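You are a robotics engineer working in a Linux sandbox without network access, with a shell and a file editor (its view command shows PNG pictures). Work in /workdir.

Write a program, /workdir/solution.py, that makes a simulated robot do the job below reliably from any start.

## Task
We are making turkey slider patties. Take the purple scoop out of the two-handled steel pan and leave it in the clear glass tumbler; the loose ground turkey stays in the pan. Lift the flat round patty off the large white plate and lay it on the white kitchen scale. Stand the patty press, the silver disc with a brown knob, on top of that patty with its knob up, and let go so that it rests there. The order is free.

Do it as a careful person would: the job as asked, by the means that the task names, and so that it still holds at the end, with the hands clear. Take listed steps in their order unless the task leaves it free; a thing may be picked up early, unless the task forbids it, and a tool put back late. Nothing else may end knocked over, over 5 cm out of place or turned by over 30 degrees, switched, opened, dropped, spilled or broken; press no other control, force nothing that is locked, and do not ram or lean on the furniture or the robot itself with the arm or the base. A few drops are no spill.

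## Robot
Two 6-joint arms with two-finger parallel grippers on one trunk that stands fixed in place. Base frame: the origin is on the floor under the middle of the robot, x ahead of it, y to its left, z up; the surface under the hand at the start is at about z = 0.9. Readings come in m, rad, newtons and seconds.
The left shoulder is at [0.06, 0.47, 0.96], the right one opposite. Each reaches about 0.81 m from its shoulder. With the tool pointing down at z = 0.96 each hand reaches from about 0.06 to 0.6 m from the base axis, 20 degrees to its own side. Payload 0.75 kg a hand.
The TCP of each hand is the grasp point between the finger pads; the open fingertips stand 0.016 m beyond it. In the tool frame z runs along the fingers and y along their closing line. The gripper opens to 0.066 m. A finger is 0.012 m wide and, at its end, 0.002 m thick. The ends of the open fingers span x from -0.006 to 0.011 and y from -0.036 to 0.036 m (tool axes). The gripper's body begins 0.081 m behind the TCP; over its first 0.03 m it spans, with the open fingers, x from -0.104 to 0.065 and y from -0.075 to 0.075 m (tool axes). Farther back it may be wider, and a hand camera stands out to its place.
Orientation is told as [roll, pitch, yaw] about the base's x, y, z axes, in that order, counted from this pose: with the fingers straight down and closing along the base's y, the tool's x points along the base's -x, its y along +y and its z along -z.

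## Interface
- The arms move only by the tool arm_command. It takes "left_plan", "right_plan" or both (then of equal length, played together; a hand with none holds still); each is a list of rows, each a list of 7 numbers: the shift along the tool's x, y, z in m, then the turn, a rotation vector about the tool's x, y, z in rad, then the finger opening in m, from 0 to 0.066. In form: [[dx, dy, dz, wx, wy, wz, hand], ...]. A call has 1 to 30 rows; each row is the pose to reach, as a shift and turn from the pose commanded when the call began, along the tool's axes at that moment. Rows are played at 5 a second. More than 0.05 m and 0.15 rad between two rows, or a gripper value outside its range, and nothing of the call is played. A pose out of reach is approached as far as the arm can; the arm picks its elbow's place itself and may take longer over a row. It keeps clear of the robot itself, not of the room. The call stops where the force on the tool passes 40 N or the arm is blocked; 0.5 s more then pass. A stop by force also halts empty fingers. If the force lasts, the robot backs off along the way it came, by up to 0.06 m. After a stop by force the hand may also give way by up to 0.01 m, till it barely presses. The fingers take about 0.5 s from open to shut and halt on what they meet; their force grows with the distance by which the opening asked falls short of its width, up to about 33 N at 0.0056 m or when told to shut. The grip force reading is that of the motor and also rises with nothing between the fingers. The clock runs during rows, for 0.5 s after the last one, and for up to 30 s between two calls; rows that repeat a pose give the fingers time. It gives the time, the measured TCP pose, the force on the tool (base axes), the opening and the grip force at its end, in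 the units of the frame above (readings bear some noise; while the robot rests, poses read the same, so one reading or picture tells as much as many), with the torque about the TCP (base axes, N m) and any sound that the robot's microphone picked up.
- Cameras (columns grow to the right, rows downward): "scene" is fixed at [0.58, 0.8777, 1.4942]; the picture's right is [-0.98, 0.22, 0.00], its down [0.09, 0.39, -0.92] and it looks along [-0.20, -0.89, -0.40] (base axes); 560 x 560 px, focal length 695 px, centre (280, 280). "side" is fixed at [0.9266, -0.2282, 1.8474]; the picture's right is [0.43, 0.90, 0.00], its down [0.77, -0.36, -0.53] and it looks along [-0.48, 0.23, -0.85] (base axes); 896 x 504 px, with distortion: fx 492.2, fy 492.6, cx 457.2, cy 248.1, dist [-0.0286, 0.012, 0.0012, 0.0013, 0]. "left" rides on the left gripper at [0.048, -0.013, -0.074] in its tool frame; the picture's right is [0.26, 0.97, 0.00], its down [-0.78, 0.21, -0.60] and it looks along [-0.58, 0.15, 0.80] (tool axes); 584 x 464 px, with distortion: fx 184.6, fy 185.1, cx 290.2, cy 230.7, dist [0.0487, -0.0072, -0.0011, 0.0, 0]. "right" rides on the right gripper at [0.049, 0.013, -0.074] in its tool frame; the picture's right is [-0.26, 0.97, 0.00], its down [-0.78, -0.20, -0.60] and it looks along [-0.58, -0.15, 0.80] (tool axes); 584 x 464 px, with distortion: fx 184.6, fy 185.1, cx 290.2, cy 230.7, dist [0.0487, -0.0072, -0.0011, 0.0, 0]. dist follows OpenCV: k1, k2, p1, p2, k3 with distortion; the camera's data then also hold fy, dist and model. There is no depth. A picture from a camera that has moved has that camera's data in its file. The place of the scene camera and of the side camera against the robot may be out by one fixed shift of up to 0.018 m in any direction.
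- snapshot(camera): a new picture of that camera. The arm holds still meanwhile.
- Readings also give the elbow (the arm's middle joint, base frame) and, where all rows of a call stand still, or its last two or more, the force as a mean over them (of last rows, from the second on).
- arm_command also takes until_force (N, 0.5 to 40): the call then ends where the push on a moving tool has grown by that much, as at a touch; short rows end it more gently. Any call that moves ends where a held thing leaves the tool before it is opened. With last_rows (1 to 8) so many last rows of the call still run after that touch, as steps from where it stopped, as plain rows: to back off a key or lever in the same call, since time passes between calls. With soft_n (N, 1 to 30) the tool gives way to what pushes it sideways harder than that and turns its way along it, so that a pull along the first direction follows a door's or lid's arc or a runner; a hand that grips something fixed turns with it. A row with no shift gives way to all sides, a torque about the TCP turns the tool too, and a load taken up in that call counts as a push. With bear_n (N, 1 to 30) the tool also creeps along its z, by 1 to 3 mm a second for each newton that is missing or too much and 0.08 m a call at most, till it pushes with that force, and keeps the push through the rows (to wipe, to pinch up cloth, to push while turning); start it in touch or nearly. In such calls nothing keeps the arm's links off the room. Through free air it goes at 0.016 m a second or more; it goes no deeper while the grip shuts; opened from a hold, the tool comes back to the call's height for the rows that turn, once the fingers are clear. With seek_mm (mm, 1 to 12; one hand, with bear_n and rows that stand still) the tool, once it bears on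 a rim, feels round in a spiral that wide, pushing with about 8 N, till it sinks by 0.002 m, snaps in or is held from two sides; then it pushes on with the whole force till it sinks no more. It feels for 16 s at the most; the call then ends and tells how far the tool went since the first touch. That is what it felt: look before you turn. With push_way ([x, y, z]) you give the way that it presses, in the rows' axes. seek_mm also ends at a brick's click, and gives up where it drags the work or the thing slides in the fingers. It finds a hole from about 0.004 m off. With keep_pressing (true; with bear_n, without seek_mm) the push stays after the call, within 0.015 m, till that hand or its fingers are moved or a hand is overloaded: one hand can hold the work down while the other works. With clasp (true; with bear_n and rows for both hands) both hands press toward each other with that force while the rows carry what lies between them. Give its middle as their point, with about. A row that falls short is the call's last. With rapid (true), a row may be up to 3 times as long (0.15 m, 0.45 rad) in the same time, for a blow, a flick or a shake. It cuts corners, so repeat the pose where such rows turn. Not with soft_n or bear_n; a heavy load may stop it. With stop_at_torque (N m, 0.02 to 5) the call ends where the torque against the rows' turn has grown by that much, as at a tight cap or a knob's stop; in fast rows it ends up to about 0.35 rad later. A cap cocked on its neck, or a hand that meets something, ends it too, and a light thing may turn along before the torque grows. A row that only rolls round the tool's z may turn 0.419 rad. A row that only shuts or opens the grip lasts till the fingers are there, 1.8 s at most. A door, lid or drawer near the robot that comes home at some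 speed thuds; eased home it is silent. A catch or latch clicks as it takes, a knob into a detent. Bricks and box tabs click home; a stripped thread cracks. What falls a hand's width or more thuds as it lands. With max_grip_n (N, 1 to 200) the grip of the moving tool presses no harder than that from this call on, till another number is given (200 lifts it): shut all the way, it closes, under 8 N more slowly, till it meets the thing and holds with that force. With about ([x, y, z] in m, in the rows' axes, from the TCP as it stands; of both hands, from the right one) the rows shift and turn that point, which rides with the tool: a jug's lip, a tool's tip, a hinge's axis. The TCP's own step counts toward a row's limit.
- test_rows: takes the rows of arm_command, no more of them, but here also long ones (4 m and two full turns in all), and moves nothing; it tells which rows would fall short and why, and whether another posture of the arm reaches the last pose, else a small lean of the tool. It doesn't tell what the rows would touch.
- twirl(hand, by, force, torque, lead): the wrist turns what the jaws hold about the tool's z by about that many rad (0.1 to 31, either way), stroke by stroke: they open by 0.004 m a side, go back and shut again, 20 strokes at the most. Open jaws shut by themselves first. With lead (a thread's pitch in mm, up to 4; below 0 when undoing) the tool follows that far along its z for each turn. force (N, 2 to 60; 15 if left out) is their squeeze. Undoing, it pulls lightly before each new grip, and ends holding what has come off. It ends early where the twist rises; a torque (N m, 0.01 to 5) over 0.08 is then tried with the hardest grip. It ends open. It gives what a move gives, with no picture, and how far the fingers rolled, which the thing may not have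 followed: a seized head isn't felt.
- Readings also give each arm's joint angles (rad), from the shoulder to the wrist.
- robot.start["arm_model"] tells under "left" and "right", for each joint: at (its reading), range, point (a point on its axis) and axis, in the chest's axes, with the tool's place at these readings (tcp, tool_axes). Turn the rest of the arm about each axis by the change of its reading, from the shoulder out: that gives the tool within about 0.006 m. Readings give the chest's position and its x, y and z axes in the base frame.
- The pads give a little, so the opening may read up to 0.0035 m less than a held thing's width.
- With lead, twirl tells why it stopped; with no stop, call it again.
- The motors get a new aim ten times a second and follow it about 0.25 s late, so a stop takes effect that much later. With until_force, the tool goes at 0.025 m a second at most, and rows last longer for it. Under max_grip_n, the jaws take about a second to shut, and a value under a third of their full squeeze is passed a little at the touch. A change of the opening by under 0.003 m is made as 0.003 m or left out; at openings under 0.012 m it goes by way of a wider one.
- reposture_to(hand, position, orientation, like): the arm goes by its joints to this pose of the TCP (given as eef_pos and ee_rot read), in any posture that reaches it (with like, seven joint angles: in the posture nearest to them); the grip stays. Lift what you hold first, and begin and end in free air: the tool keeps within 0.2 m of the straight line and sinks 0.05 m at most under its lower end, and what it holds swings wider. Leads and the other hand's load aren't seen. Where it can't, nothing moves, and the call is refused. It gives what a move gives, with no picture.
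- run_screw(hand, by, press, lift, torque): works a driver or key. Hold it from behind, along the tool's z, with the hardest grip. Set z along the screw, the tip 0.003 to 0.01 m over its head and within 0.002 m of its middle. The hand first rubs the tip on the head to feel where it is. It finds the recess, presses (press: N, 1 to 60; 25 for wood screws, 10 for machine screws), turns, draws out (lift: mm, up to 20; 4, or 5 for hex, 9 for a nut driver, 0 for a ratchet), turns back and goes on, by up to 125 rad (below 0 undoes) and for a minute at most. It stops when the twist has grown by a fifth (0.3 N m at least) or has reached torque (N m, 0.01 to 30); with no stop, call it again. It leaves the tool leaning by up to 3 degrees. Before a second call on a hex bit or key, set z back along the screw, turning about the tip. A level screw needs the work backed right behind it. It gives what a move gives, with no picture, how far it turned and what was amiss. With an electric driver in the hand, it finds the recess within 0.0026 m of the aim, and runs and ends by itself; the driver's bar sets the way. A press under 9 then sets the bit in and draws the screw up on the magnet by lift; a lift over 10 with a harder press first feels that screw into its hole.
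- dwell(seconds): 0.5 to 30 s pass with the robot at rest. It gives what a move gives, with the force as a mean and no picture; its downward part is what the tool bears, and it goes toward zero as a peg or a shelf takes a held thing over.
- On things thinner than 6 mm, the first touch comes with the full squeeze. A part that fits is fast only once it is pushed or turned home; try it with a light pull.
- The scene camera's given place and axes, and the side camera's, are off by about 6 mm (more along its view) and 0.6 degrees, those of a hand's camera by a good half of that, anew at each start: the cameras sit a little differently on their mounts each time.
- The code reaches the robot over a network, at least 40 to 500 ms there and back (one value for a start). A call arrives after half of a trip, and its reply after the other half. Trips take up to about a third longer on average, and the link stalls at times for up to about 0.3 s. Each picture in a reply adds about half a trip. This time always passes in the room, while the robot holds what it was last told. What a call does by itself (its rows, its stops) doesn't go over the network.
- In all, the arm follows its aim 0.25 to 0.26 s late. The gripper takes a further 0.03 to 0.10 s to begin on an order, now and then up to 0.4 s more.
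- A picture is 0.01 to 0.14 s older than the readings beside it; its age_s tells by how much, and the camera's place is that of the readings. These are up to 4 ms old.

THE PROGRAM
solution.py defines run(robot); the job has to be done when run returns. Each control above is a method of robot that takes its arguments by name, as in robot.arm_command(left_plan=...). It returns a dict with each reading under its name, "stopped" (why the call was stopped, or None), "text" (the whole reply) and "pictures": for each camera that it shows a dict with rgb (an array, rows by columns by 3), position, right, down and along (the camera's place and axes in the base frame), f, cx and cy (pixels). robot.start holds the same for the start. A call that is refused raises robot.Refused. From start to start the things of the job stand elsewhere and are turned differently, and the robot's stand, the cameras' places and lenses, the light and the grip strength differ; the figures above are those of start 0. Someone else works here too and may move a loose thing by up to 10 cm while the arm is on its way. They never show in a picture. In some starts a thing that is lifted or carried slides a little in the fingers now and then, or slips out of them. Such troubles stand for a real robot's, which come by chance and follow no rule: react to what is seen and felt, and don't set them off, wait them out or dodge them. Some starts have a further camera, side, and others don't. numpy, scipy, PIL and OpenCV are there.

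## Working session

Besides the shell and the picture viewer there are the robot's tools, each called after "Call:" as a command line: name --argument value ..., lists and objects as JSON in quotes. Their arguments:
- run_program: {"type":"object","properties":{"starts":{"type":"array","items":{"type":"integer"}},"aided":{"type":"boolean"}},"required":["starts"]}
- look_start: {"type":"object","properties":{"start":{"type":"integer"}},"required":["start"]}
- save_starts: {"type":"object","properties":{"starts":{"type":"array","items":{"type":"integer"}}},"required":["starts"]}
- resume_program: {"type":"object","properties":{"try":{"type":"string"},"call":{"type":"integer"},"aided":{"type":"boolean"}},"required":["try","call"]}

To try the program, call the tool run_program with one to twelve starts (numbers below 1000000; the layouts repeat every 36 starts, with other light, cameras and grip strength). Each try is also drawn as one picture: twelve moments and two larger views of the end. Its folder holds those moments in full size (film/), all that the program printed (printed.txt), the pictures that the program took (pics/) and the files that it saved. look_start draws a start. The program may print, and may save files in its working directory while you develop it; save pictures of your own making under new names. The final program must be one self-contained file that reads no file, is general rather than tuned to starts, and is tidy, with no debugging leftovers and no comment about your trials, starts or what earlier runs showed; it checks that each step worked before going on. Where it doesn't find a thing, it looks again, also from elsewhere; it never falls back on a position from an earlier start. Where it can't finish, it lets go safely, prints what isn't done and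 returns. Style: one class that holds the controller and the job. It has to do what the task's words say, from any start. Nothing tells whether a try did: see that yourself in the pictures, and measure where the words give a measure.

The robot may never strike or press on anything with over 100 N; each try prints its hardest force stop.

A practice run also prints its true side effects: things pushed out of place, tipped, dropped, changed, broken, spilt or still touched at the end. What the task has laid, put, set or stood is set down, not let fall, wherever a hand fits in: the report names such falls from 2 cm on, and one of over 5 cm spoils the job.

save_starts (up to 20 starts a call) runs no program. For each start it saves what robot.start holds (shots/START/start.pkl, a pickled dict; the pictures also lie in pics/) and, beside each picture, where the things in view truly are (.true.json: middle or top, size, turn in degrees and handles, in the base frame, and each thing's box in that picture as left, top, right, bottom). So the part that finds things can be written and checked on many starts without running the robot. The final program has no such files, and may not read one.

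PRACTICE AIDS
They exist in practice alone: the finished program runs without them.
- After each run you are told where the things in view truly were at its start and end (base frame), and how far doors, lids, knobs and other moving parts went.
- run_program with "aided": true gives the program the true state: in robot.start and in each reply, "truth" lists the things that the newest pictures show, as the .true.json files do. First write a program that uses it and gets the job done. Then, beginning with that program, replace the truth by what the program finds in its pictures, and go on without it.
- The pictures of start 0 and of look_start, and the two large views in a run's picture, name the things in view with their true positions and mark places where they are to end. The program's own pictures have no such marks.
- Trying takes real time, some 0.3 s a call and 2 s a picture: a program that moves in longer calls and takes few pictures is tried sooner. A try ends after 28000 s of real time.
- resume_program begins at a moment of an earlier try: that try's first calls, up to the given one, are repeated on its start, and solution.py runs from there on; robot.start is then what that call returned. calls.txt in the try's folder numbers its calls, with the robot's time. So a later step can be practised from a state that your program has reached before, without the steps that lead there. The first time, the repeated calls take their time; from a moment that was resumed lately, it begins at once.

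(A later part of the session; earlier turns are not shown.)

```bash
cd /workdir; mkdir -p dev; cat > dev/summ.py <<'E'
import pickle,json,glob,os,numpy as np
for s in sorted(int(x) for x in os.listdir('shots')):
    d=pickle.load(open(f'shots/{s}/start.pkl','rb'))
    T={}
    for f in glob.glob(f'shots/{s}/pics/*.true.json'):
        for t in json.load(open(f))['things']: T[t['name']]=t
    print(s,list(d['pictures']),'L',d['left_eef_pos'],'R',d['right_eef_pos'], 'scene',d['pictures']['scene']['position'],d['pictures']['scene']['f'], d['chest position'])
    for n,t in T.items():
        if 'button' in n: continue
        print('    ',n,{k:v for k,v in t.items() if k not in('name','box','corners')})
E
python3 dev/summ.py | head -170
```

```text
0 ['scene', 'right', 'left', 'side'] L [0.3006, 0.4708, 1.1739] R [0.3063, -0.1777, 1.1792] scene [0.58   0.8777 1.4942] 695.0 [0.0001, -0.0002, 0.96]
     purple portion scoop {'centre': [0.654, -0.123, 0.984], 'size': [0.164, 0.049, 0.026], 'yaw': 45.0, 'tilt': 54, 'foot_top_z': [0.909, 1.059]}
     tumbler {'centre': [0.469, 0.105, 0.946], 'size': [0.08, 0.078, 0.092], 'yaw': -35.0, 'tilt': 0, 'foot_top_z': [0.9, 0.992]}
     turkey patty {'centre': [0.45, -0.38, 0.915], 'top_z': 0.924}
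     kitchen scale pan {'top': [0.37, -0.112, 0.918], 'size': [0.146, 0.14], 'yaw': 0.0}
     patty press {'centre': [0.305, 0.119, 0.937], 'size': [0.098, 0.098, 0.075], 'yaw': -180.0, 'tilt': 0, 'foot_top_z': [0.9, 0.975]}
     kitchen scale {'centre': [0.37, -0.13, 0.909], 'size': [0.17, 0.22, 0.018], 'yaw': 0.0, 'tilt': 0, 'foot_top_z': [0.9, 0.918]}
     white patty plate {'centre': [0.45, -0.38, 0.912], 'size': [0.254, 0.254, 0.023], 'yaw': -90.0, 'tilt': 0, 'foot_top_z': [0.9, 0.923]}
1 ['scene', 'right', 'left', 'side'] L [0.3008, 0.4703, 1.1763] R [0.3033, -0.1836, 1.1793] scene [0.9685 0.7646 1.3225] 480.3 [0.0001, -0.0, 0.9601]
     purple portion scoop {'centre': [0.654, -0.073, 0.984], 'size': [0.164, 0.049, 0.026], 'yaw': 45.0, 'tilt': 54, 'foot_top_z': [0.909, 1.059]}
     tumbler {'centre': [0.478, 0.178, 0.946], 'size': [0.08, 0.078, 0.092], 'yaw': 65.0, 'tilt': 0, 'foot_top_z': [0.9, 0.992]}
     turkey patty {'centre': [0.45, -0.33, 0.915], 'top_z': 0.924}
     kitchen scale pan {'top': [0.37, -0.062, 0.918], 'size': [0.146, 0.14], 'yaw': 0.0}
     patty press {'centre': [0.303, 0.155, 0.937], 'size': [0.098, 0.098, 0.075], 'yaw': -158.0, 'tilt': 0, 'foot_top_z': [0.9, 0.975]}
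     kitchen scale {'centre': [0.37, -0.08, 0.909], 'size': [0.17, 0.22, 0.018], 'yaw': 0.0, 'tilt': 0, 'foot_top_z': [0.9, 0.918]}
     white patty plate {'centre': [0.45, -0.33, 0.912], 'size': [0.254, 0.254, 0.023], 'yaw': -90.0, 'tilt': 0, 'foot_top_z': [0.9, 0.923]}
2 ['scene', 'right', 'left', 'side'] L [0.2662, 0.1161, 1.1785] R [0.2675, -0.1134, 1.1783] scene [ 0.6172 -0.7672  1.3703] 628.5 [0.0001, -0.0002, 0.9601]
     purple portion scoop {'centre': [0.654, -0.023, 0.984], 'size': [0.164, 0.049, 0.026], 'yaw': 45.0, 'tilt': 54, 'foot_top_z': [0.909, 1.059]}
     tumbler {'centre': [0.316, 0.144, 0.946], 'size': [0.08, 0.078, 0.092], 'yaw': -10.0, 'tilt': 0, 'foot_top_z': [0.9, 0.992]}
     turkey patty {'centre': [0.45, -0.28, 0.915], 'top_z': 0.924}
     kitchen scale pan {'top': [0.37, -0.012, 0.918], 'size': [0.146, 0.14], 'yaw': 0.0}
     patty press {'centre': [0.384, 0.269, 0.937], 'size': [0.098, 0.098, 0.075], 'yaw': -172.0, 'tilt': 0, 'foot_top_z': [0.9, 0.975]}
     kitchen scale {'centre': [0.37, -0.03, 0.909], 'size': [0.17, 0.22, 0.018], 'yaw': 0.0, 'tilt': 0, 'foot_top_z': [0.9, 0.918]}
     white patty plate {'centre': [0.45, -0.28, 0.912], 'size': [0.254, 0.254, 0.023], 'yaw': -90.0, 'tilt': 0, 'foot_top_z': [0.9, 0.923]}
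3 ['scene', 'right', 'left', 'side'] L [0.3005, 0.4699, 1.1764] R [0.286, -0.2097, 1.1791] scene [0.883  0.8087 1.3705] 499.6 [-0.0, -0.0001, 0.9599]
     purple portion scoop {'centre': [0.654, -0.123, 0.984], 'size': [0.164, 0.049, 0.026], 'yaw': 45.0, 'tilt': 54, 'foot_top_z': [0.909, 1.059]}
     tumbler {'centre': [0.466, 0.096, 0.946], 'size': [0.08, 0.078, 0.092], 'yaw': -3.0, 'tilt': 0, 'foot_top_z': [0.9, 0.992]}
     turkey patty {'centre': [0.45, -0.38, 0.915], 'top_z': 0.924}
     kitchen scale pan {'top': [0.37, -0.112, 0.918], 'size': [0.146, 0.14], 'yaw': 0.0}
     patty press {'centre': [0.311, 0.091, 0.937], 'size': [0.098, 0.098, 0.075], 'yaw': 85.0, 'tilt': 0, 'foot_top_z': [0.9, 0.975]}
     kitchen scale {'centre': [0.37, -0.13, 0.909], 'size': [0.17, 0.22, 0.018], 'yaw': 0.0, 'tilt': 0, 'foot_top_z': [0.9, 0.918]}
     white patty plate {'centre': [0.45, -0.38, 0.912], 'size': [0.254, 0.254, 0.023], 'yaw': -90.0, 'tilt': 0, 'foot_top_z': [0.9, 0.923]}
4 ['scene', 'right', 'left', 'side'] L [0.301, 0.4704, 1.1765] R [0.2691, -0.2305, 1.18] scene [0.8893 0.7979 1.3904] 495.3 [-0.0001, -0.0001, 0.96]
     purple portion scoop {'centre': [0.654, -0.123, 0.984], 'size': [0.164, 0.049, 0.026], 'yaw': 45.0, 'tilt': 54, 'foot_top_z': [0.909, 1.059]}
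     tumbler {'centre': [0.48, 0.135, 0.946], 'size': [0.08, 0.078, 0.092], 'yaw': 125.0, 'tilt': 0, 'foot_top_z': [0.9, 0.992]}
     turkey patty {'centre': [0.45, -0.38, 0.915], 'top_z': 0.924}
     kitchen scale pan {'top': [0.37, -0.112, 0.918], 'size': [0.146, 0.14], 'yaw': 0.0}
     patty press {'centre': [0.283, 0.133, 0.937], 'size': [0.098, 0.098, 0.075], 'yaw': -74.0, 'tilt': 0, 'foot_top_z': [0.9, 0.975]}
     kitchen scale {'centre': [0.37, -0.13, 0.909], 'size': [0.17, 0.22, 0.018], 'yaw': 0.0, 'tilt': 0, 'foot_top_z': [0.9, 0.918]}
     white patty plate {'centre': [0.45, -0.38, 0.912], 'size': [0.254, 0.254, 0.023], 'yaw': -90.0, 'tilt': 0, 'foot_top_z': [0.9, 0.923]}
5 ['scene', 'right', 'left', 'side'] L [0.3007, 0.4703, 1.1733] R [0.2659, -0.1166, 1.1789] scene [ 0.8026 -0.6585  1.398 ] 622.5 [0.0, -0.0001, 0.96]
     purple portion scoop {'centre': [0.654, -0.023, 0.984], 'size': [0.164, 0.049, 0.026], 'yaw': 45.0, 'tilt': 54, 'foot_top_z': [0.909, 1.059]}
     tumbler {'centre': [0.495, 0.22, 0.946], 'size': [0.08, 0.078, 0.092], 'yaw': -24.0, 'tilt': 0, 'foot_top_z': [0.9, 0.992]}
     turkey patty {'centre': [0.45, -0.28, 0.915], 'top_z': 0.924}
     kitchen scale pan {'top': [0.37, -0.012, 0.918], 'size': [0.146, 0.14], 'yaw': 0.0}
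     patty press {'centre': [0.332, 0.236, 0.937], 'size': [0.098, 0.098, 0.075], 'yaw': 160.0, 'tilt': 0, 'foot_top_z': [0.9, 0.975]}
     kitchen scale {'centre': [0.37, -0.03, 0.909], 'size': [0.17, 0.22, 0.018], 'yaw': 0.0, 'tilt': 0, 'foot_top_z': [0.9, 0.918]}
     white patty plate {'centre': [0.45, -0.28, 0.912], 'size': [0.254, 0.254, 0.023], 'yaw': -90.0, 'tilt': 0, 'foot_top_z': [0.9, 0.923]}
6 ['scene', 'right', 'left', 'side'] L [0.3001, 0.4695, 1.1577] R [0.3005, -0.47, 1.1583] scene [0.6331 0.8103 1.4855] 586.3 [0.0, 0.0, 0.9597]
     purple portion scoop {'centre': [0.654, -0.023, 0.984], 'size': [0.164, 0.049, 0.026], 'yaw': 45.0, 'tilt': 54, 'foot_top_z': [0.909, 1.059]}
     tumbler {'centre': [0.502, 0.279, 0.946], 'size': [0.08, 0.078, 0.092], 'yaw': -112.0, 'tilt': 0, 'foot_top_z': [0.9, 0.992]}
     turkey patty {'centre': [0.45, -0.28, 0.915], 'top_z': 0.924}
     kitchen scale pan {'top': [0.37, -0.012, 0.918], 'size': [0.146, 0.14], 'yaw': 0.0}
     patty press {'centre': [0.299, 0.247, 0.937], 'size': [0.098, 0.098, 0.075], 'yaw': -69.0, 'tilt': 0, 'foot_top_z': [0.9, 0.975]}
     white patty plate {'centre': [0.45, -0.28, 0.912], 'size': [0.254, 0.254, 0.023], 'yaw': -90.0, 'tilt': 0, 'foot_top_z': [0.9, 0.923]}
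7 ['scene', 'right', 'left', 'side'] L [0.3009, 0.4706, 1.1765] R [0.2181, -0.6886, 1.1719] scene [ 0.7322 -1.0245  1.5126] 511.8 [-0.0002, -0.0001, 0.96]
     purple portion scoop {'centre': [0.654, -0.123, 0.984], 'size': [0.164, 0.049, 0.026], 'yaw': 45.0, 'tilt': 54, 'foot_top_z': [0.909, 1.059]}
     tumbler {'centre': [0.481, 0.115, 0.946], 'size': [0.08, 0.078, 0.092], 'yaw': -5.0, 'tilt': 0, 'foot_top_z': [0.9, 0.992]}
     turkey patty {'centre': [0.45, -0.38, 0.915], 'top_z': 0.924}
     kitchen scale pan {'top': [0.37, -0.112, 0.918], 'size': [0.146, 0.14], 'yaw': 0.0}
     patty press {'centre': [0.351, 0.178, 0.937], 'size': [0.098, 0.098, 0.075], 'yaw': -16.0, 'tilt': 0, 'foot_top_z': [0.9, 0.975]}
8 ['scene', 'right', 'left', 'side'] L [0.2552, 0.1393, 1.1782] R [0.2659, -0.1164, 1.1788] scene [ 0.9266 -0.6101  1.3296] 654.4 [0.0002, 0.0001, 0.9599]
     purple portion scoop {'centre': [0.654, -0.023, 0.984], 'size': [0.164, 0.049, 0.026], 'yaw': 45.0, 'tilt': 54, 'foot_top_z': [0.909, 1.059]}
     tumbler {'centre': [0.463, 0.269, 0.946], 'size': [0.08, 0.078, 0.092], 'yaw': 81.0, 'tilt': 0, 'foot_top_z': [0.9, 0.992]}
     turkey patty {'centre': [0.45, -0.28, 0.915], 'top_z': 0.924}
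     kitchen scale pan {'top': [0.37, -0.012, 0.918], 'size': [0.146, 0.14], 'yaw': 0.0}
     patty press {'centre': [0.303, 0.299, 0.937], 'size': [0.098, 0.098, 0.075], 'yaw': 91.0, 'tilt': 0, 'foot_top_z': [0.9, 0.975]}
     kitchen scale {'centre': [0.37, -0.03, 0.909], 'size': [0.17, 0.22, 0.018], 'yaw': 0.0, 'tilt': 0, 'foot_top_z': [0.9, 0.918]}
     white patty plate {'centre': [0.45, -0.28, 0.912], 'size': [0.254, 0.254, 0.023], 'yaw': -90.0, 'tilt': 0, 'foot_top_z': [0.9, 0.923]}
9 ['scene', 'right', 'left', 'side'] L [0.3004, 0.4705, 1.1761] R [0.2784, -0.2193, 1.1796] scene [ 0.753  -0.7424  1.4796] 593.1 [0.0001, -0.0, 0.9602]
     purple portion scoop {'centre': [0.654, -0.123, 0.984], 'size': [0.164, 0.049, 0.026], 'yaw': 45.0, 'tilt': 54, 'foot_top_z': [0.909, 1.059]}
     tumbler {'centre': [0.45, 0.078, 0.946], 'size': [0.08, 0.078, 0.092], 'yaw': 18.0, 'tilt': 0, 'foot_top_z': [0.9, 0.992]}
     turkey patty {'centre': [0.45, -0.38, 0.915], 'top_z': 0.924}
     kitchen scale pan {'top': [0.37, -0.112, 0.918], 'size': [0.146, 0.14], 'yaw': 0.0}
     patty press {'centre': [0.304, 0.127, 0.937], 'size': [0.098, 0.098, 0.075], 'yaw': -84.0, 'tilt': 0, 'foot_top_z': [0.9, 0.975]}
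     kitchen scale {'centre': [0.37, -0.13, 0.909], 'size': [0.17, 0.22, 0.018], 'yaw': 0.0, 'tilt': 0, 'foot_top_z': [0.9, 0.918]}
     white patty plate {'centre': [0.45, -0.38, 0.912], 'size': [0.254, 0.254, 0.023], 'yaw': -90.0, 'tilt': 0, 'foot_top_z': [0.9, 0.923]}
10 ['scene', 'right', 'left', 'side'] L [0.3005, 0.4703, 1.1759] R [0.2848, -0.2107, 1.1797] scene [0.8643 0.8091 1.3984] 504.2 [0.0003, -0.0, 0.9599]
     purple portion scoop {'centre': [0.654, -0.123, 0.984], 'size': [0.164, 0.049, 0.026], 'yaw': 45.0, 'tilt': 54, 'foot_top_z': [0.909, 1.059]}
     tumbler {'centre': [0.414, 0.159, 0.946], 'size': [0.08, 0.078, 0.092], 'yaw': -27.0, 'tilt': 0, 'foot_top_z': [0.9, 0.992]}
     turkey patty {'centre': [0.45, -0.38, 0.915], 'top_z': 0.924}
     kitchen scale pan {'top': [0.37, -0.112, 0.918], 'size': [0.146, 0.14], 'yaw': 0.0}
     patty press {'centre': [0.291, 0.063, 0.937], 'size': [0.098, 0.098, 0.075], 'yaw': -92.0, 'tilt': 0, 'foot_top_z': [0.9, 0.975]}
     kitchen scale {'centre': [0.37, -0.13, 0.909], 'size': [0.17, 0.22, 0.018], 'yaw': 0.0, 'tilt': 0, 'foot_top_z': [0.9, 0.918]}
     white patty plate {'centre': [0.45, -0.38, 0.912], 'size': [0.254, 0.254, 0.023], 'yaw': -90.0, 'tilt': 0, 'foot_top_z': [0.9, 0.923]}
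11 ['scene', 'right', 'left', 'side'] L [0.3004, 0.4705, 1.1575] R [0.2668, -0.2329, 1.2059] scene [ 0.878  -0.7331  1.3347] 647.3 [-0.0001, 0.0, 0.9601]
     purple portion scoop {'centre': [0.654, -0.123, 0.984], 'size': [0.164, 0.049, 0.026], 'yaw': 45.0, 'tilt': 54, 'foot_top_z': [0.909, 1.059]}
     tumbler {'centre': [0.478, 0.042, 0.946], 'size': [0.08, 0.078, 0.092], 'yaw': -177.0, 'tilt': 0, 'foot_top_z': [0.9, 0.992]}
     turkey patty {'centre': [0.45, -0.38, 0.915], 'top_z': 0.924}
     kitchen scale pan {'top': [0.37, -0.112, 0.918], 'size': [0.146, 0.14], 'yaw': 0.0}
     patty press {'centre': [0.342, 0.181, 0.937], 'size': [0.098, 0.098, 0.075], 'yaw': 121.0, 'tilt': 0, 'foot_top_z': [0.9, 0.975]}
     kitchen scale {'centre': [0.37, -0.13, 0.909], 'size': [0.17, 0.22, 0.018], 'yaw': 0.0, 'tilt': 0, 'foot_top_z': [0.9, 0.918]}
     white patty plate {'centre': [0.45, -0.38, 0.912], 'size': [0.254, 0.254, 0.023], 'yaw': -90.0, 'tilt': 0, 'foot_top_z': [0.9, 0.923]}
     slider bun {'centre': [0.68, 0.475, 0.922], 'top_z': 0.948}
12 ['scene', 'right', 'left', 'side'] L [0.3009, 0.4698, 1.1757] R [0.2983, -0.192, 1.1792] scene [ 0.8697 -0.7551  1.2572] 703.8 [-0.0, -0.0002, 0.9599]
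     purple portion scoop {'centre': [0.654, -0.123, 0.984], 'size': [0.164, 0.049, 0.026], 'yaw': 45.0, 'tilt': 54, 'foot_top_z': [0.909, 1.059]}
     tumbler {'centre': [0.461, 0.122, 0.946], 'size': [0.08, 0.078, 0.092], 'yaw': -101.0, 'tilt': 0, 'foot_top_z': [0.9, 0.992]}
     turkey patty {'centre': [0.45, -0.38, 0.915], 'top_z': 0.924}
     kitchen scale pan {'top': [0.37, -0.112, 0.918], 'size': [0.146, 0.14], 'yaw': 0.0}
     patty press {'centre': [0.298, 0.102, 0.937], 'size': [0.098, 0.098, 0.075], 'yaw': 6.0, 'tilt': 0, 'foot_top_z': [0.9, 0.975]}
     kitchen scale {'centre': [0.37, -0.13, 0.909], 'size': [0.17, 0.22, 0.018], 'yaw': 0.0, 'tilt': 0, 'foot_top_z': [0.9, 0.918]}
     white patty plate {'centre': [0.45, -0.38, 0.912], 'size': [0.254, 0.254, 0.023], 'yaw': -90.0, 'tilt': 0, 'foot_top_z': [0.9, 0.923]}
13 ['scene', 'right', 'left', 'side'] L [0.2999, 0.4704, 1.1755] R [0.3065, -0.1777, 1.1791] scene [0.8335 0.8563 1.2968] 526.9 [-0.0, -0.0001, 0.96]
     purple portion scoop {'centre': [0.654, -0.123, 0.984], 'size': [0.164, 0.049, 0.026], 'yaw': 45.0, 'tilt': 54, 'foot_top_z': [0.909, 1.059]}
     tumbler {'centre': [0.449, 0.149, 0.946], 'size': [0.08, 0.078, 0.092], 'yaw': -65.0, 'tilt': 0, 'foot_top_z': [0.9, 0.992]}
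     turkey patty {'centre': [0.45, -0.38, 0.915], 'top_z': 0.924}
     kitchen scale pan {'top': [0.37, -0.112, 0.918], 'size': [0.146, 0.14], 'yaw': 0.0}
     patty press {'centre': [0.299, 0.175, 0.937], 'size': [0.098, 0.098, 0.075], 'yaw': -20.0, 'tilt': 0, 'foot_top_z': [0.9, 0.975]}
     kitchen scale {'centre': [0.37, -0.13, 0.909], 'size': [0.17, 0.22, 0.018], 'yaw': 0.0, 'tilt': 0, 'foot_top_z': [0.9, 0.918]}
     white patty plate {'centre': [0.45, -0.38, 0.912], 'size': [0.254, 0.254, 0.023], 'yaw': -90.0, 'tilt': 0, 'foot_top_z': [0.9, 0.923]}
14 ['scene', 'right', 'left', 'side'] L [0.267, 0.1152, 1.1788] R [0.2612, -0.1263, 1.1788] scene [0.6844 0.7917 1.3563] 579.3 [0.0001, -0.0002, 0.9601]
     purple portion scoop {'centre': [0.654, -0.023, 0.984], 'size': [0.164, 0.049, 0.026], 'yaw': 45.0, 'tilt': 54, 'foot_top_z': [0.909, 1.059]}
     tumbler {'centre': [0.465, 0.282, 0.946], 'size': [0.08, 0.078, 0.092], 'yaw': 145.0, 'tilt': 0, 'foot_top_z': [0.9, 0.992]}
     turkey patty {'centre': [0.45, -0.28, 0.915], 'top_z': 0.924}
     kitchen scale pan {'top': [0.37, -0.012, 0.918], 'size': [0.146, 0.14], 'yaw': 0.0}
     patty press {'centre': [0.298, 0.207, 0.937], 'size': [0.098, 0.098, 0.075], 'yaw': 0.0, 'tilt': 0, 'foot_top_z': [0.9, 0.975]}
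     kitchen scale {'centre': [0.37, -0.03, 0.909], 'size': [0.17, 0.22, 0.018], 'yaw': 0.0, 'tilt': 0, 'foot_top_z': [0.9, 0.918]}
     white patty plate {'centre': [0.45, -0.28, 0.912], 'size': [0.254, 0.254, 0.023], 'yaw': -90.0, 'tilt': 0, 'foot_top_z': [0.9, 0.923]}
15 ['scene', 'right', 'left', 'side'] L [0.3006, 0.4699, 1.1777] R [0.2615, -0.1263, 1.1789] scene [ 0.9027 -0.6425  1.241 ] 729.7 [-0.0002, 0.0, 0.9601]
     purple portion scoop {'centre': [0.654, -0.023, 0.984], 'size': [0.164, 0.049, 0.026], 'yaw': 45.0, 'tilt': 54, 'foot_top_z': [0.909, 1.059]}
     tumbler {'centre': [0.473, 0.294, 0.946], 'size': [0.08, 0.078, 0.092], 'yaw': -20.0, 'tilt': 0, 'foot_top_z': [0.9, 0.992]}
     turkey patty {'centre': [0.45, -0.28, 0.915], 'top_z': 0.924}
     kitchen scale pan {'top': [0.37, -0.012, 0.918], 'size': [0.146, 0.14], 'yaw': 0.0}
     patty press {'centre': [0.33, 0.235, 0.937], 'size': [0.098, 0.098, 0.075], 'yaw': 54.0, 'tilt': 0, 'foot_top_z': [0.9, 0.975]}
     kitchen scale {'centre': [0.37, -0.03, 0.909], 'size': [0.17, 0.22, 0.018], 'yaw': 0.0, 'tilt': 0, 'foot_top_z': [0.9, 0.918]}
     white patty plate {'centre': [0.45, -0.28, 0.912], 'size': [0.254, 0.254, 0.023], 'yaw': -90.0, 'tilt': 0, 'foot_top_z': [0.9, 0.923]}
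16 ['scene', 'right', 'left', 'side'] L [0.2664, 0.1162, 1.1785] R [0.2708, -0.105, 1.1782] scene [ 1.1048 -0.3989  1.3521] 657.7 [0.0001, 0.0, 0.9601]
     purple portion scoop {'centre': [0.654, -0.023, 0.984], 'size': [0.164, 0.049, 0.026], 'yaw': 45.0, 'tilt': 54, 'foot_top_z': [0.909, 1.059]}
     tumbler {'centre': [0.467, 0.223, 0.946], 'size': [0.08, 0.078, 0.092], 'yaw': -18.0, 'tilt': 0, 'foot_top_z': [0.9, 0.992]}
     turkey patty {'centre': [0.45, -0.28, 0.915], 'top_z': 0.924}
     kitchen scale pan {'top': [0.37, -0.012, 0.918], 'size': [0.146, 0.14], 'yaw': 0.0}
     patty press {'centre': [0.291, 0.245, 0.937], 'size': [0.098, 0.098, 0.075], 'yaw': -159.0, 'tilt': 0, 'foot_top_z': [0.9, 0.975]}
     kitchen scale {'centre': [0.37, -0.03, 0.909], 'size': [0.17, 0.22, 0.018], 'yaw': 0.0, 'tilt': 0, 'foot_top_z': [0.9, 0.918]}
     white patty plate {'centre': [0.45, -0.28, 0.912], 'size': [0.254, 0.254, 0.023], 'yaw': -90.0, 'tilt': 0, 'foot_top_z': [0.9, 0.923]}
17 ['scene', 'right', 'left', 'side'] L [0.3007, 0.47, 1.1741] R [0.2528, -0.1424, 1.1789] scene [ 1.0526 -0.5553  1.3071] 679.9 [0.0001, 0.0001, 0.9599]
     purple portion scoop {'centre': [0.654, -0.073, 0.984], 'size': [0.164, 0.049, 0.026], 'yaw': 45.0, 'tilt': 54, 'foot_top_z': [0.909, 1.059]}
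     tumbler {'centre': [0.45, 0.126, 0.946], 'size': [0.08, 0.078, 0.092], 'yaw': -53.0, 'tilt': 0, 'foot_top_z': [0.9, 0.992]}
     turkey patty {'centre': [0.45, -0.33, 0.915], 'top_z': 0.924}
     kitchen scale pan {'top': [0.37, -0.062, 0.918], 'size': [0.146, 0.14], 'yaw': 0.0}
     patty press {'centre': [0.31, 0.185, 0.937], 'size': [0.098, 0.098, 0.075], 'yaw': 145.0, 'tilt': 0, 'foot_top_z': [0.9, 0.975]}
     kitchen scale {'centre': [0.37, -0.08, 0.909], 'size': [0.17, 0.22, 0.018], 'yaw': 0.0, 'tilt': 0, 'foot_top_z': [0.9, 0.918]}
     white patty plate {'centre': [0.45, -0.33, 0.912], 'size': [0.254, 0.254, 0.023], 'yaw': -90.0, 'tilt': 0, 'foot_top_z': [0.9, 0.923]}
18 ['scene', 'right', 'left', 'side'] L [0.3005, 0.4697, 1.1766] R [0.2924, -0.2007, 1.1787] scene [ 0.9156 -0.7288  1.2514] 712.1 [-0.0, 0.0, 0.9598]
     purple portion scoop {'centre': [0.654, -0.123, 0.984], 'size': [0.164, 0.049, 0.026], 'yaw': 45.0, 'tilt': 54, 'foot_top_z': [0.909, 1.059]}
     tumbler {'centre': [0.496, 0.168, 0.946], 'size': [0.08, 0.078, 0.092], 'yaw': -174.0, 'tilt': 0, 'foot_top_z': [0.9, 0.992]}
     turkey patty {'centre': [0.45, -0.38, 0.915], 'top_z': 0.924}
     kitchen scale pan {'top': [0.37, -0.112, 0.918], 'size': [0.146, 0.14], 'yaw': 0.0}
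     patty press {'centre': [0.326, 0.081, 0.937], 'size': [0.098, 0.098, 0.075], 'yaw': 72.0, 'tilt': 0, 'foot_top_z': [0.9, 0.975]}
     kitchen scale {'centre': [0.37, -0.13, 0.909], 'size': [0.17, 0.22, 0.018], 'yaw': 0.0, 'tilt': 0, 'foot_top_z': [0.9, 0.918]}
     white patty plate {'centre': [0.45, -0.38, 0.912], 'size': [0.254, 0.254, 0.023], 'yaw': -90.0, 'tilt': 0, 'foot_top_z': [0.9, 0.923]}
19 ['scene', 'right', 'left', 'side'] L [0.3005, 0.4696, 1.1758] R [0.2603, -0.1289, 1.1787] scene [1.1557 0.4596 1.4655] 440.0 [0.0002, 0.0, 0.9599]
     purple portion scoop {'centre': [0.654, -0.023, 0.984], 'size': [0.164, 0.049, 0.026], 'yaw': 45.0, 'tilt': 54, 'foot_top_z': [0.909, 1.059]}
     tumbler {'centre': [0.513, 0.26, 0.946], 'size': [0.08, 0.078, 0.092], 'yaw': 0.0, 'tilt': 0, 'foot_top_z': [0.9, 0.992]}
     turkey patty {'centre': [0.45, -0.28, 0.915], 'top_z': 0.924}
     kitchen scale pan {'top': [0.37, -0.012, 0.918], 'size': [0.146, 0.14], 'yaw': 0.0}
     patty press {'centre': [0.285, 0.165, 0.937], 'size': [0.098, 0.098, 0.075], 'yaw': 107.0, 'tilt': 0, 'foot_top_z': [0.9, 0.975]}
     kitchen scale {'centre': [0.37, -0.03, 0.909], 'size': [0.17, 0.22, 0.018], 'yaw': 0.0, 'tilt': 0, 'foot_top_z': [0.9, 0.918]}
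     white patty plate {'centre': [0.45, -0.28, 0.912], 'size': [0.254, 0.254, 0.023], 'yaw': -90.0, 'tilt': 0, 'foot_top_z': [0.9, 0.923]}
20 ['scene', 'right', 'left', 'side'] L [0.3007, 0.4696, 1.1731] R [0.3029, -0.1835, 1.179] scene [0.5754 0.8806 1.4938] 704.1 [0.0001, -0.0, 0.96]
     purple portion scoop {'centre': [0.654, -0.123, 0.984], 'size': [0.164, 0.049, 0.026], 'yaw': 45.0, 'tilt': 54, 'foot_top_z': [0.909, 1.059]}
     tumbler {'centre': [0.534, 0.174, 0.946], 'size': [0.08, 0.078, 0.092], 'yaw': -25.0, 'tilt': 0, 'foot_top_z': [0.9, 0.992]}
     turkey patty {'centre': [0.45, -0.38, 0.915], 'top_z': 0.924}
     kitchen scale pan {'top': [0.37, -0.112, 0.918], 'size': [0.146, 0.14], 'yaw': 0.0}
     patty press {'centre': [0.299, 0.115, 0.937], 'size': [0.098, 0.098, 0.075], 'yaw': 85.0, 'tilt': 0, 'foot_top_z': [0.9, 0.975]}
     kitchen scale {'centre': [0.37, -0.13, 0.909], 'size': [0.17, 0.22, 0.018], 'yaw': 0.0, 'tilt': 0, 'foot_top_z': [0.9, 0.918]}
     white patty plate {'centre': [0.45, -0.38, 0.912], 'size': [0.254, 0.254, 0.023], 'yaw': -90.0, 'tilt': 0, 'foot_top_z': [0.9, 0.923]}
21 ['scene', 'right', 'left', 'side'] L [0.27, 0.1069, 1.1789] R [0.2708, -0.104, 1.1789] scene [0.438  0.7886 1.3895] 689.4 [-0.0002, -0.0002, 0.9601]
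     purple portion scoop {'centre': [0.654, -0.023, 0.984], 'size': [0.164, 0.049, 0.026], 'yaw': 45.0, 'tilt': 54, 'foot_top_z': [0.909, 1.059]}
     tumbler {'centre': [0.486, 0.149, 0.946], 'size': [0.08, 0.078, 0.092], 'yaw': -159.0, 'tilt': 0, 'foot_top_z': [0.9, 0.992]}
     turkey patty {'centre': [0.45, -0.28, 0.915], 'top_z': 0.924}Traceback (most recent call last):
  File "/workdir/dev/summ.py", line 10, in <module>
    print('    ',n,{k:v for k,v in t.items() if k not in('name','box','corners')})
    ~~~~~^^^^^^^^^^^^^^^^^^^^^^^^^^^^^^^^^^^^^^^^^^^^^^^^^^^^^^^^^^^^^^^^^^^^^^^^^
BrokenPipeError: [Errno 32] Broken pipe
```

```bash
cd /workdir; cat > dev/summ.py <<'E'
import pickle,json,glob,os,numpy as np
for s in sorted(int(x) for x in os.listdir('shots')):
    d=pickle.load(open(f'shots/{s}/start.pkl','rb'))
    T={}
    for f in glob.glob(f'shots/{s}/pics/*.true.json'):
        for t in json.load(open(f))['things']: T[t['name']]=t
    g=lambda n,k='centre':T.get(n,{}).get(k,[0,0])[:2]
    print(s,len(d['pictures']),'L',np.round(d['left_eef_pos'][:2],2),'R',np.round(d['right_eef_pos'][:2],2),'sc',g('purple portion scoop'),T['purple portion scoop']['yaw'],'tum',g('tumbler'),'pr',g('patty press'),'pat',g('turkey patty'),'scale',g('kitchen scale pan','top'))
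E
python3 dev/summ.py
cat > dev/mont.py <<'E'
import sys,cv2,numpy as np
def mont(files,cols,w,out,labels=None):
    ims=[]
    for i,f in enumerate(files):
        im=cv2.imread(f) if isinstance(f,str) else f
        h=int(im.shape[0]*w/im.shape[1])
        im=cv2.resize(im,(w,h),interpolation=cv2.INTER_AREA if w<im.shape[1] else cv2.INTER_CUBIC)
        if labels: cv2.putText(im,str(labels[i]),(4,16),0,0.55,(0,255,255),2)
        ims.append(im)
    H=max(i.shape[0] for i in ims)
    rows=(len(ims)+cols-1)//cols
    M=np.zeros((rows*H,cols*w,3),np.uint8)
    for i,im in enumerate(ims): M[i//cols*H:i//cols*H+im.shape[0],i%cols*w:i%cols*w+w]=im
    cv2.imwrite(out,M)
if __name__=='__main__':
    mont(sys.argv[4:],int(sys.argv[2]),int(sys.argv[3]),sys.argv[1],[f.split('/')[-1][:-4] for f in sys.argv[4:]])
E
python3 -c "
import sys; sys.path.insert(0,'dev')
from mont import *
mont([f'shots/{s}/pics/000_scene.png' for s in range(20)],5,400,'/tmp/a.png',list(range(20)))
mont([f'shots/{s}/pics/000_side.png' for s in range(12)],3,640,'/tmp/b.png',list(range(20)))
"
```

```text
0 4 L [0.3  0.47] R [ 0.31 -0.18] sc [0.654, -0.123] 45.0 tum [0.469, 0.105] pr [0.305, 0.119] pat [0.45, -0.38] scale [0.37, -0.112]
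1 4 L [0.3  0.47] R [ 0.3  -0.18] sc [0.654, -0.073] 45.0 tum [0.478, 0.178] pr [0.303, 0.155] pat [0.45, -0.33] scale [0.37, -0.062]
2 4 L [0.27 0.12] R [ 0.27 -0.11] sc [0.654, -0.023] 45.0 tum [0.316, 0.144] pr [0.384, 0.269] pat [0.45, -0.28] scale [0.37, -0.012]
3 4 L [0.3  0.47] R [ 0.29 -0.21] sc [0.654, -0.123] 45.0 tum [0.466, 0.096] pr [0.311, 0.091] pat [0.45, -0.38] scale [0.37, -0.112]
4 4 L [0.3  0.47] R [ 0.27 -0.23] sc [0.654, -0.123] 45.0 tum [0.48, 0.135] pr [0.283, 0.133] pat [0.45, -0.38] scale [0.37, -0.112]
5 4 L [0.3  0.47] R [ 0.27 -0.12] sc [0.654, -0.023] 45.0 tum [0.495, 0.22] pr [0.332, 0.236] pat [0.45, -0.28] scale [0.37, -0.012]
6 4 L [0.3  0.47] R [ 0.3  -0.47] sc [0.654, -0.023] 45.0 tum [0.502, 0.279] pr [0.299, 0.247] pat [0.45, -0.28] scale [0.37, -0.012]
7 4 L [0.3  0.47] R [ 0.22 -0.69] sc [0.654, -0.123] 45.0 tum [0.481, 0.115] pr [0.351, 0.178] pat [0.45, -0.38] scale [0.37, -0.112]
8 4 L [0.26 0.14] R [ 0.27 -0.12] sc [0.654, -0.023] 45.0 tum [0.463, 0.269] pr [0.303, 0.299] pat [0.45, -0.28] scale [0.37, -0.012]
9 4 L [0.3  0.47] R [ 0.28 -0.22] sc [0.654, -0.123] 45.0 tum [0.45, 0.078] pr [0.304, 0.127] pat [0.45, -0.38] scale [0.37, -0.112]
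10 4 L [0.3  0.47] R [ 0.28 -0.21] sc [0.654, -0.123] 45.0 tum [0.414, 0.159] pr [0.291, 0.063] pat [0.45, -0.38] scale [0.37, -0.112]
11 4 L [0.3  0.47] R [ 0.27 -0.23] sc [0.654, -0.123] 45.0 tum [0.478, 0.042] pr [0.342, 0.181] pat [0.45, -0.38] scale [0.37, -0.112]
12 4 L [0.3  0.47] R [ 0.3  -0.19] sc [0.654, -0.123] 45.0 tum [0.461, 0.122] pr [0.298, 0.102] pat [0.45, -0.38] scale [0.37, -0.112]
13 4 L [0.3  0.47] R [ 0.31 -0.18] sc [0.654, -0.123] 45.0 tum [0.449, 0.149] pr [0.299, 0.175] pat [0.45, -0.38] scale [0.37, -0.112]
14 4 L [0.27 0.12] R [ 0.26 -0.13] sc [0.654, -0.023] 45.0 tum [0.465, 0.282] pr [0.298, 0.207] pat [0.45, -0.28] scale [0.37, -0.012]
15 4 L [0.3  0.47] R [ 0.26 -0.13] sc [0.654, -0.023] 45.0 tum [0.473, 0.294] pr [0.33, 0.235] pat [0.45, -0.28] scale [0.37, -0.012]
16 4 L [0.27 0.12] R [ 0.27 -0.1 ] sc [0.654, -0.023] 45.0 tum [0.467, 0.223] pr [0.291, 0.245] pat [0.45, -0.28] scale [0.37, -0.012]
17 4 L [0.3  0.47] R [ 0.25 -0.14] sc [0.654, -0.073] 45.0 tum [0.45, 0.126] pr [0.31, 0.185] pat [0.45, -0.33] scale [0.37, -0.062]
18 4 L [0.3  0.47] R [ 0.29 -0.2 ] sc [0.654, -0.123] 45.0 tum [0.496, 0.168] pr [0.326, 0.081] pat [0.45, -0.38] scale [0.37, -0.112]
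19 4 L [0.3  0.47] R [ 0.26 -0.13] sc [0.654, -0.023] 45.0 tum [0.513, 0.26] pr [0.285, 0.165] pat [0.45, -0.28] scale [0.37, -0.012]
20 4 L [0.3  0.47] R [ 0.3  -0.18] sc [0.654, -0.123] 45.0 tum [0.534, 0.174] pr [0.299, 0.115] pat [0.45, -0.38] scale [0.37, -0.112]
21 4 L [0.27 0.11] R [ 0.27 -0.1 ] sc [0.654, -0.023] 45.0 tum [0.486, 0.149] pr [0.334, 0.236] pat [0.45, -0.28] scale [0.37, -0.012]
22 4 L [0.3  0.47] R [ 0.32 -0.44] sc [0.654, -0.323] 45.0 tum [0.474, -0.07] pr [0.32, -0.029] pat [0.45, -0.58] scale [0.37, -0.312]
23 4 L [0.3  0.47] R [ 0.29 -0.21] sc [0.704, -0.173] 45.0 tum [0.501, 0.074] pr [0.334, 0.096] pat [0.5, -0.43] scale [0.42, -0.162]
24 4 L [0.3  0.47] R [ 0.29 -0.2 ] sc [0.704, -0.173] 45.0 tum [0.492, 0.016] pr [0.347, 0.126] pat [0.5, -0.43] scale [0.42, -0.162]
25 4 L [0.3  0.47] R [ 0.27 -0.12] sc [0.654, -0.023] 45.0 tum [0.445, 0.162] pr [0.291, 0.23] pat [0.45, -0.28] scale [0.37, -0.012]
26 4 L [0.3  0.47] R [ 0.27 -0.11] sc [0.654, -0.023] 45.0 tum [0.431, 0.154] pr [0.31, 0.183] pat [0.45, -0.28] scale [0.37, -0.012]
27 4 L [0.3  0.47] R [ 0.3 -0.2] sc [0.704, -0.173] 45.0 tum [0.435, 0.008] pr [0.404, 0.149] pat [0.5, -0.43] scale [0.42, -0.162]
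28 4 L [0.26 0.13] R [ 0.3  -0.47] sc [0.654, 0.027] 45.0 tum [0.441, 0.325] pr [0.303, 0.308] pat [0.45, -0.23] scale [0.37, 0.038]
29 4 L [0.27 0.1 ] R [ 0.26 -0.12] sc [0.654, -0.023] 45.0 tum [0.487, 0.246] pr [0.288, 0.286] pat [0.45, -0.28] scale [0.37, -0.012]
30 4 L [0.26 0.13] R [ 0.3  -0.47] sc [0.654, 0.027] 45.0 tum [0.496, 0.299] pr [0.296, 0.251] pat [0.45, -0.23] scale [0.37, 0.038]
31 4 L [0.3  0.47] R [ 0.28 -0.21] sc [0.654, -0.123] 45.0 tum [0.478, 0.135] pr [0.32, 0.092] pat [0.45, -0.38] scale [0.37, -0.112]
32 4 L [0.3  0.47] R [ 0.31 -0.28] sc [0.704, -0.173] 45.0 tum [0.522, 0.121] pr [0.395, 0.0] pat [0.5, -0.43] scale [0.42, -0.162]
33 4 L [0.3  0.47] R [ 0.27 -0.1 ] sc [0.654, -0.023] 45.0 tum [0.463, 0.199] pr [0.284, 0.188] pat [0.45, -0.28] scale [0.37, -0.012]
34 4 L [0.3  0.47] R [ 0.29 -0.2 ] sc [0.704, -0.173] 45.0 tum [0.513, 0.141] pr [0.354, 0.08] pat [0.5, -0.43] scale [0.42, -0.162]
35 4 L [0.3  0.47] R [ 0.3  -0.19] sc [0.654, -0.123] 45.0 tum [0.43, 0.049] pr [0.329, 0.182] pat [0.45, -0.38] scale [0.37, -0.112]
36 4 L [0.3  0.47] R [ 0.3  -0.18] sc [0.654, -0.123] 45.0 tum [0.469, 0.105] pr [0.305, 0.119] pat [0.45, -0.38] scale [0.37, -0.112]
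37 4 L [0.3  0.47] R [ 0.25 -0.14] sc [0.654, -0.073] 45.0 tum [0.478, 0.178] pr [0.303, 0.155] pat [0.45, -0.33] scale [0.37, -0.062]
38 4 L [0.3  0.47] R [ 0.27 -0.11] sc [0.654, -0.023] 45.0 tum [0.316, 0.144] pr [0.384, 0.269] pat [0.45, -0.28] scale [0.37, -0.012]
39 4 L [0.3  0.47] R [ 0.29 -0.2 ] sc [0.654, -0.123] 45.0 tum [0.466, 0.096] pr [0.311, 0.091] pat [0.45, -0.38] scale [0.37, -0.112]
```

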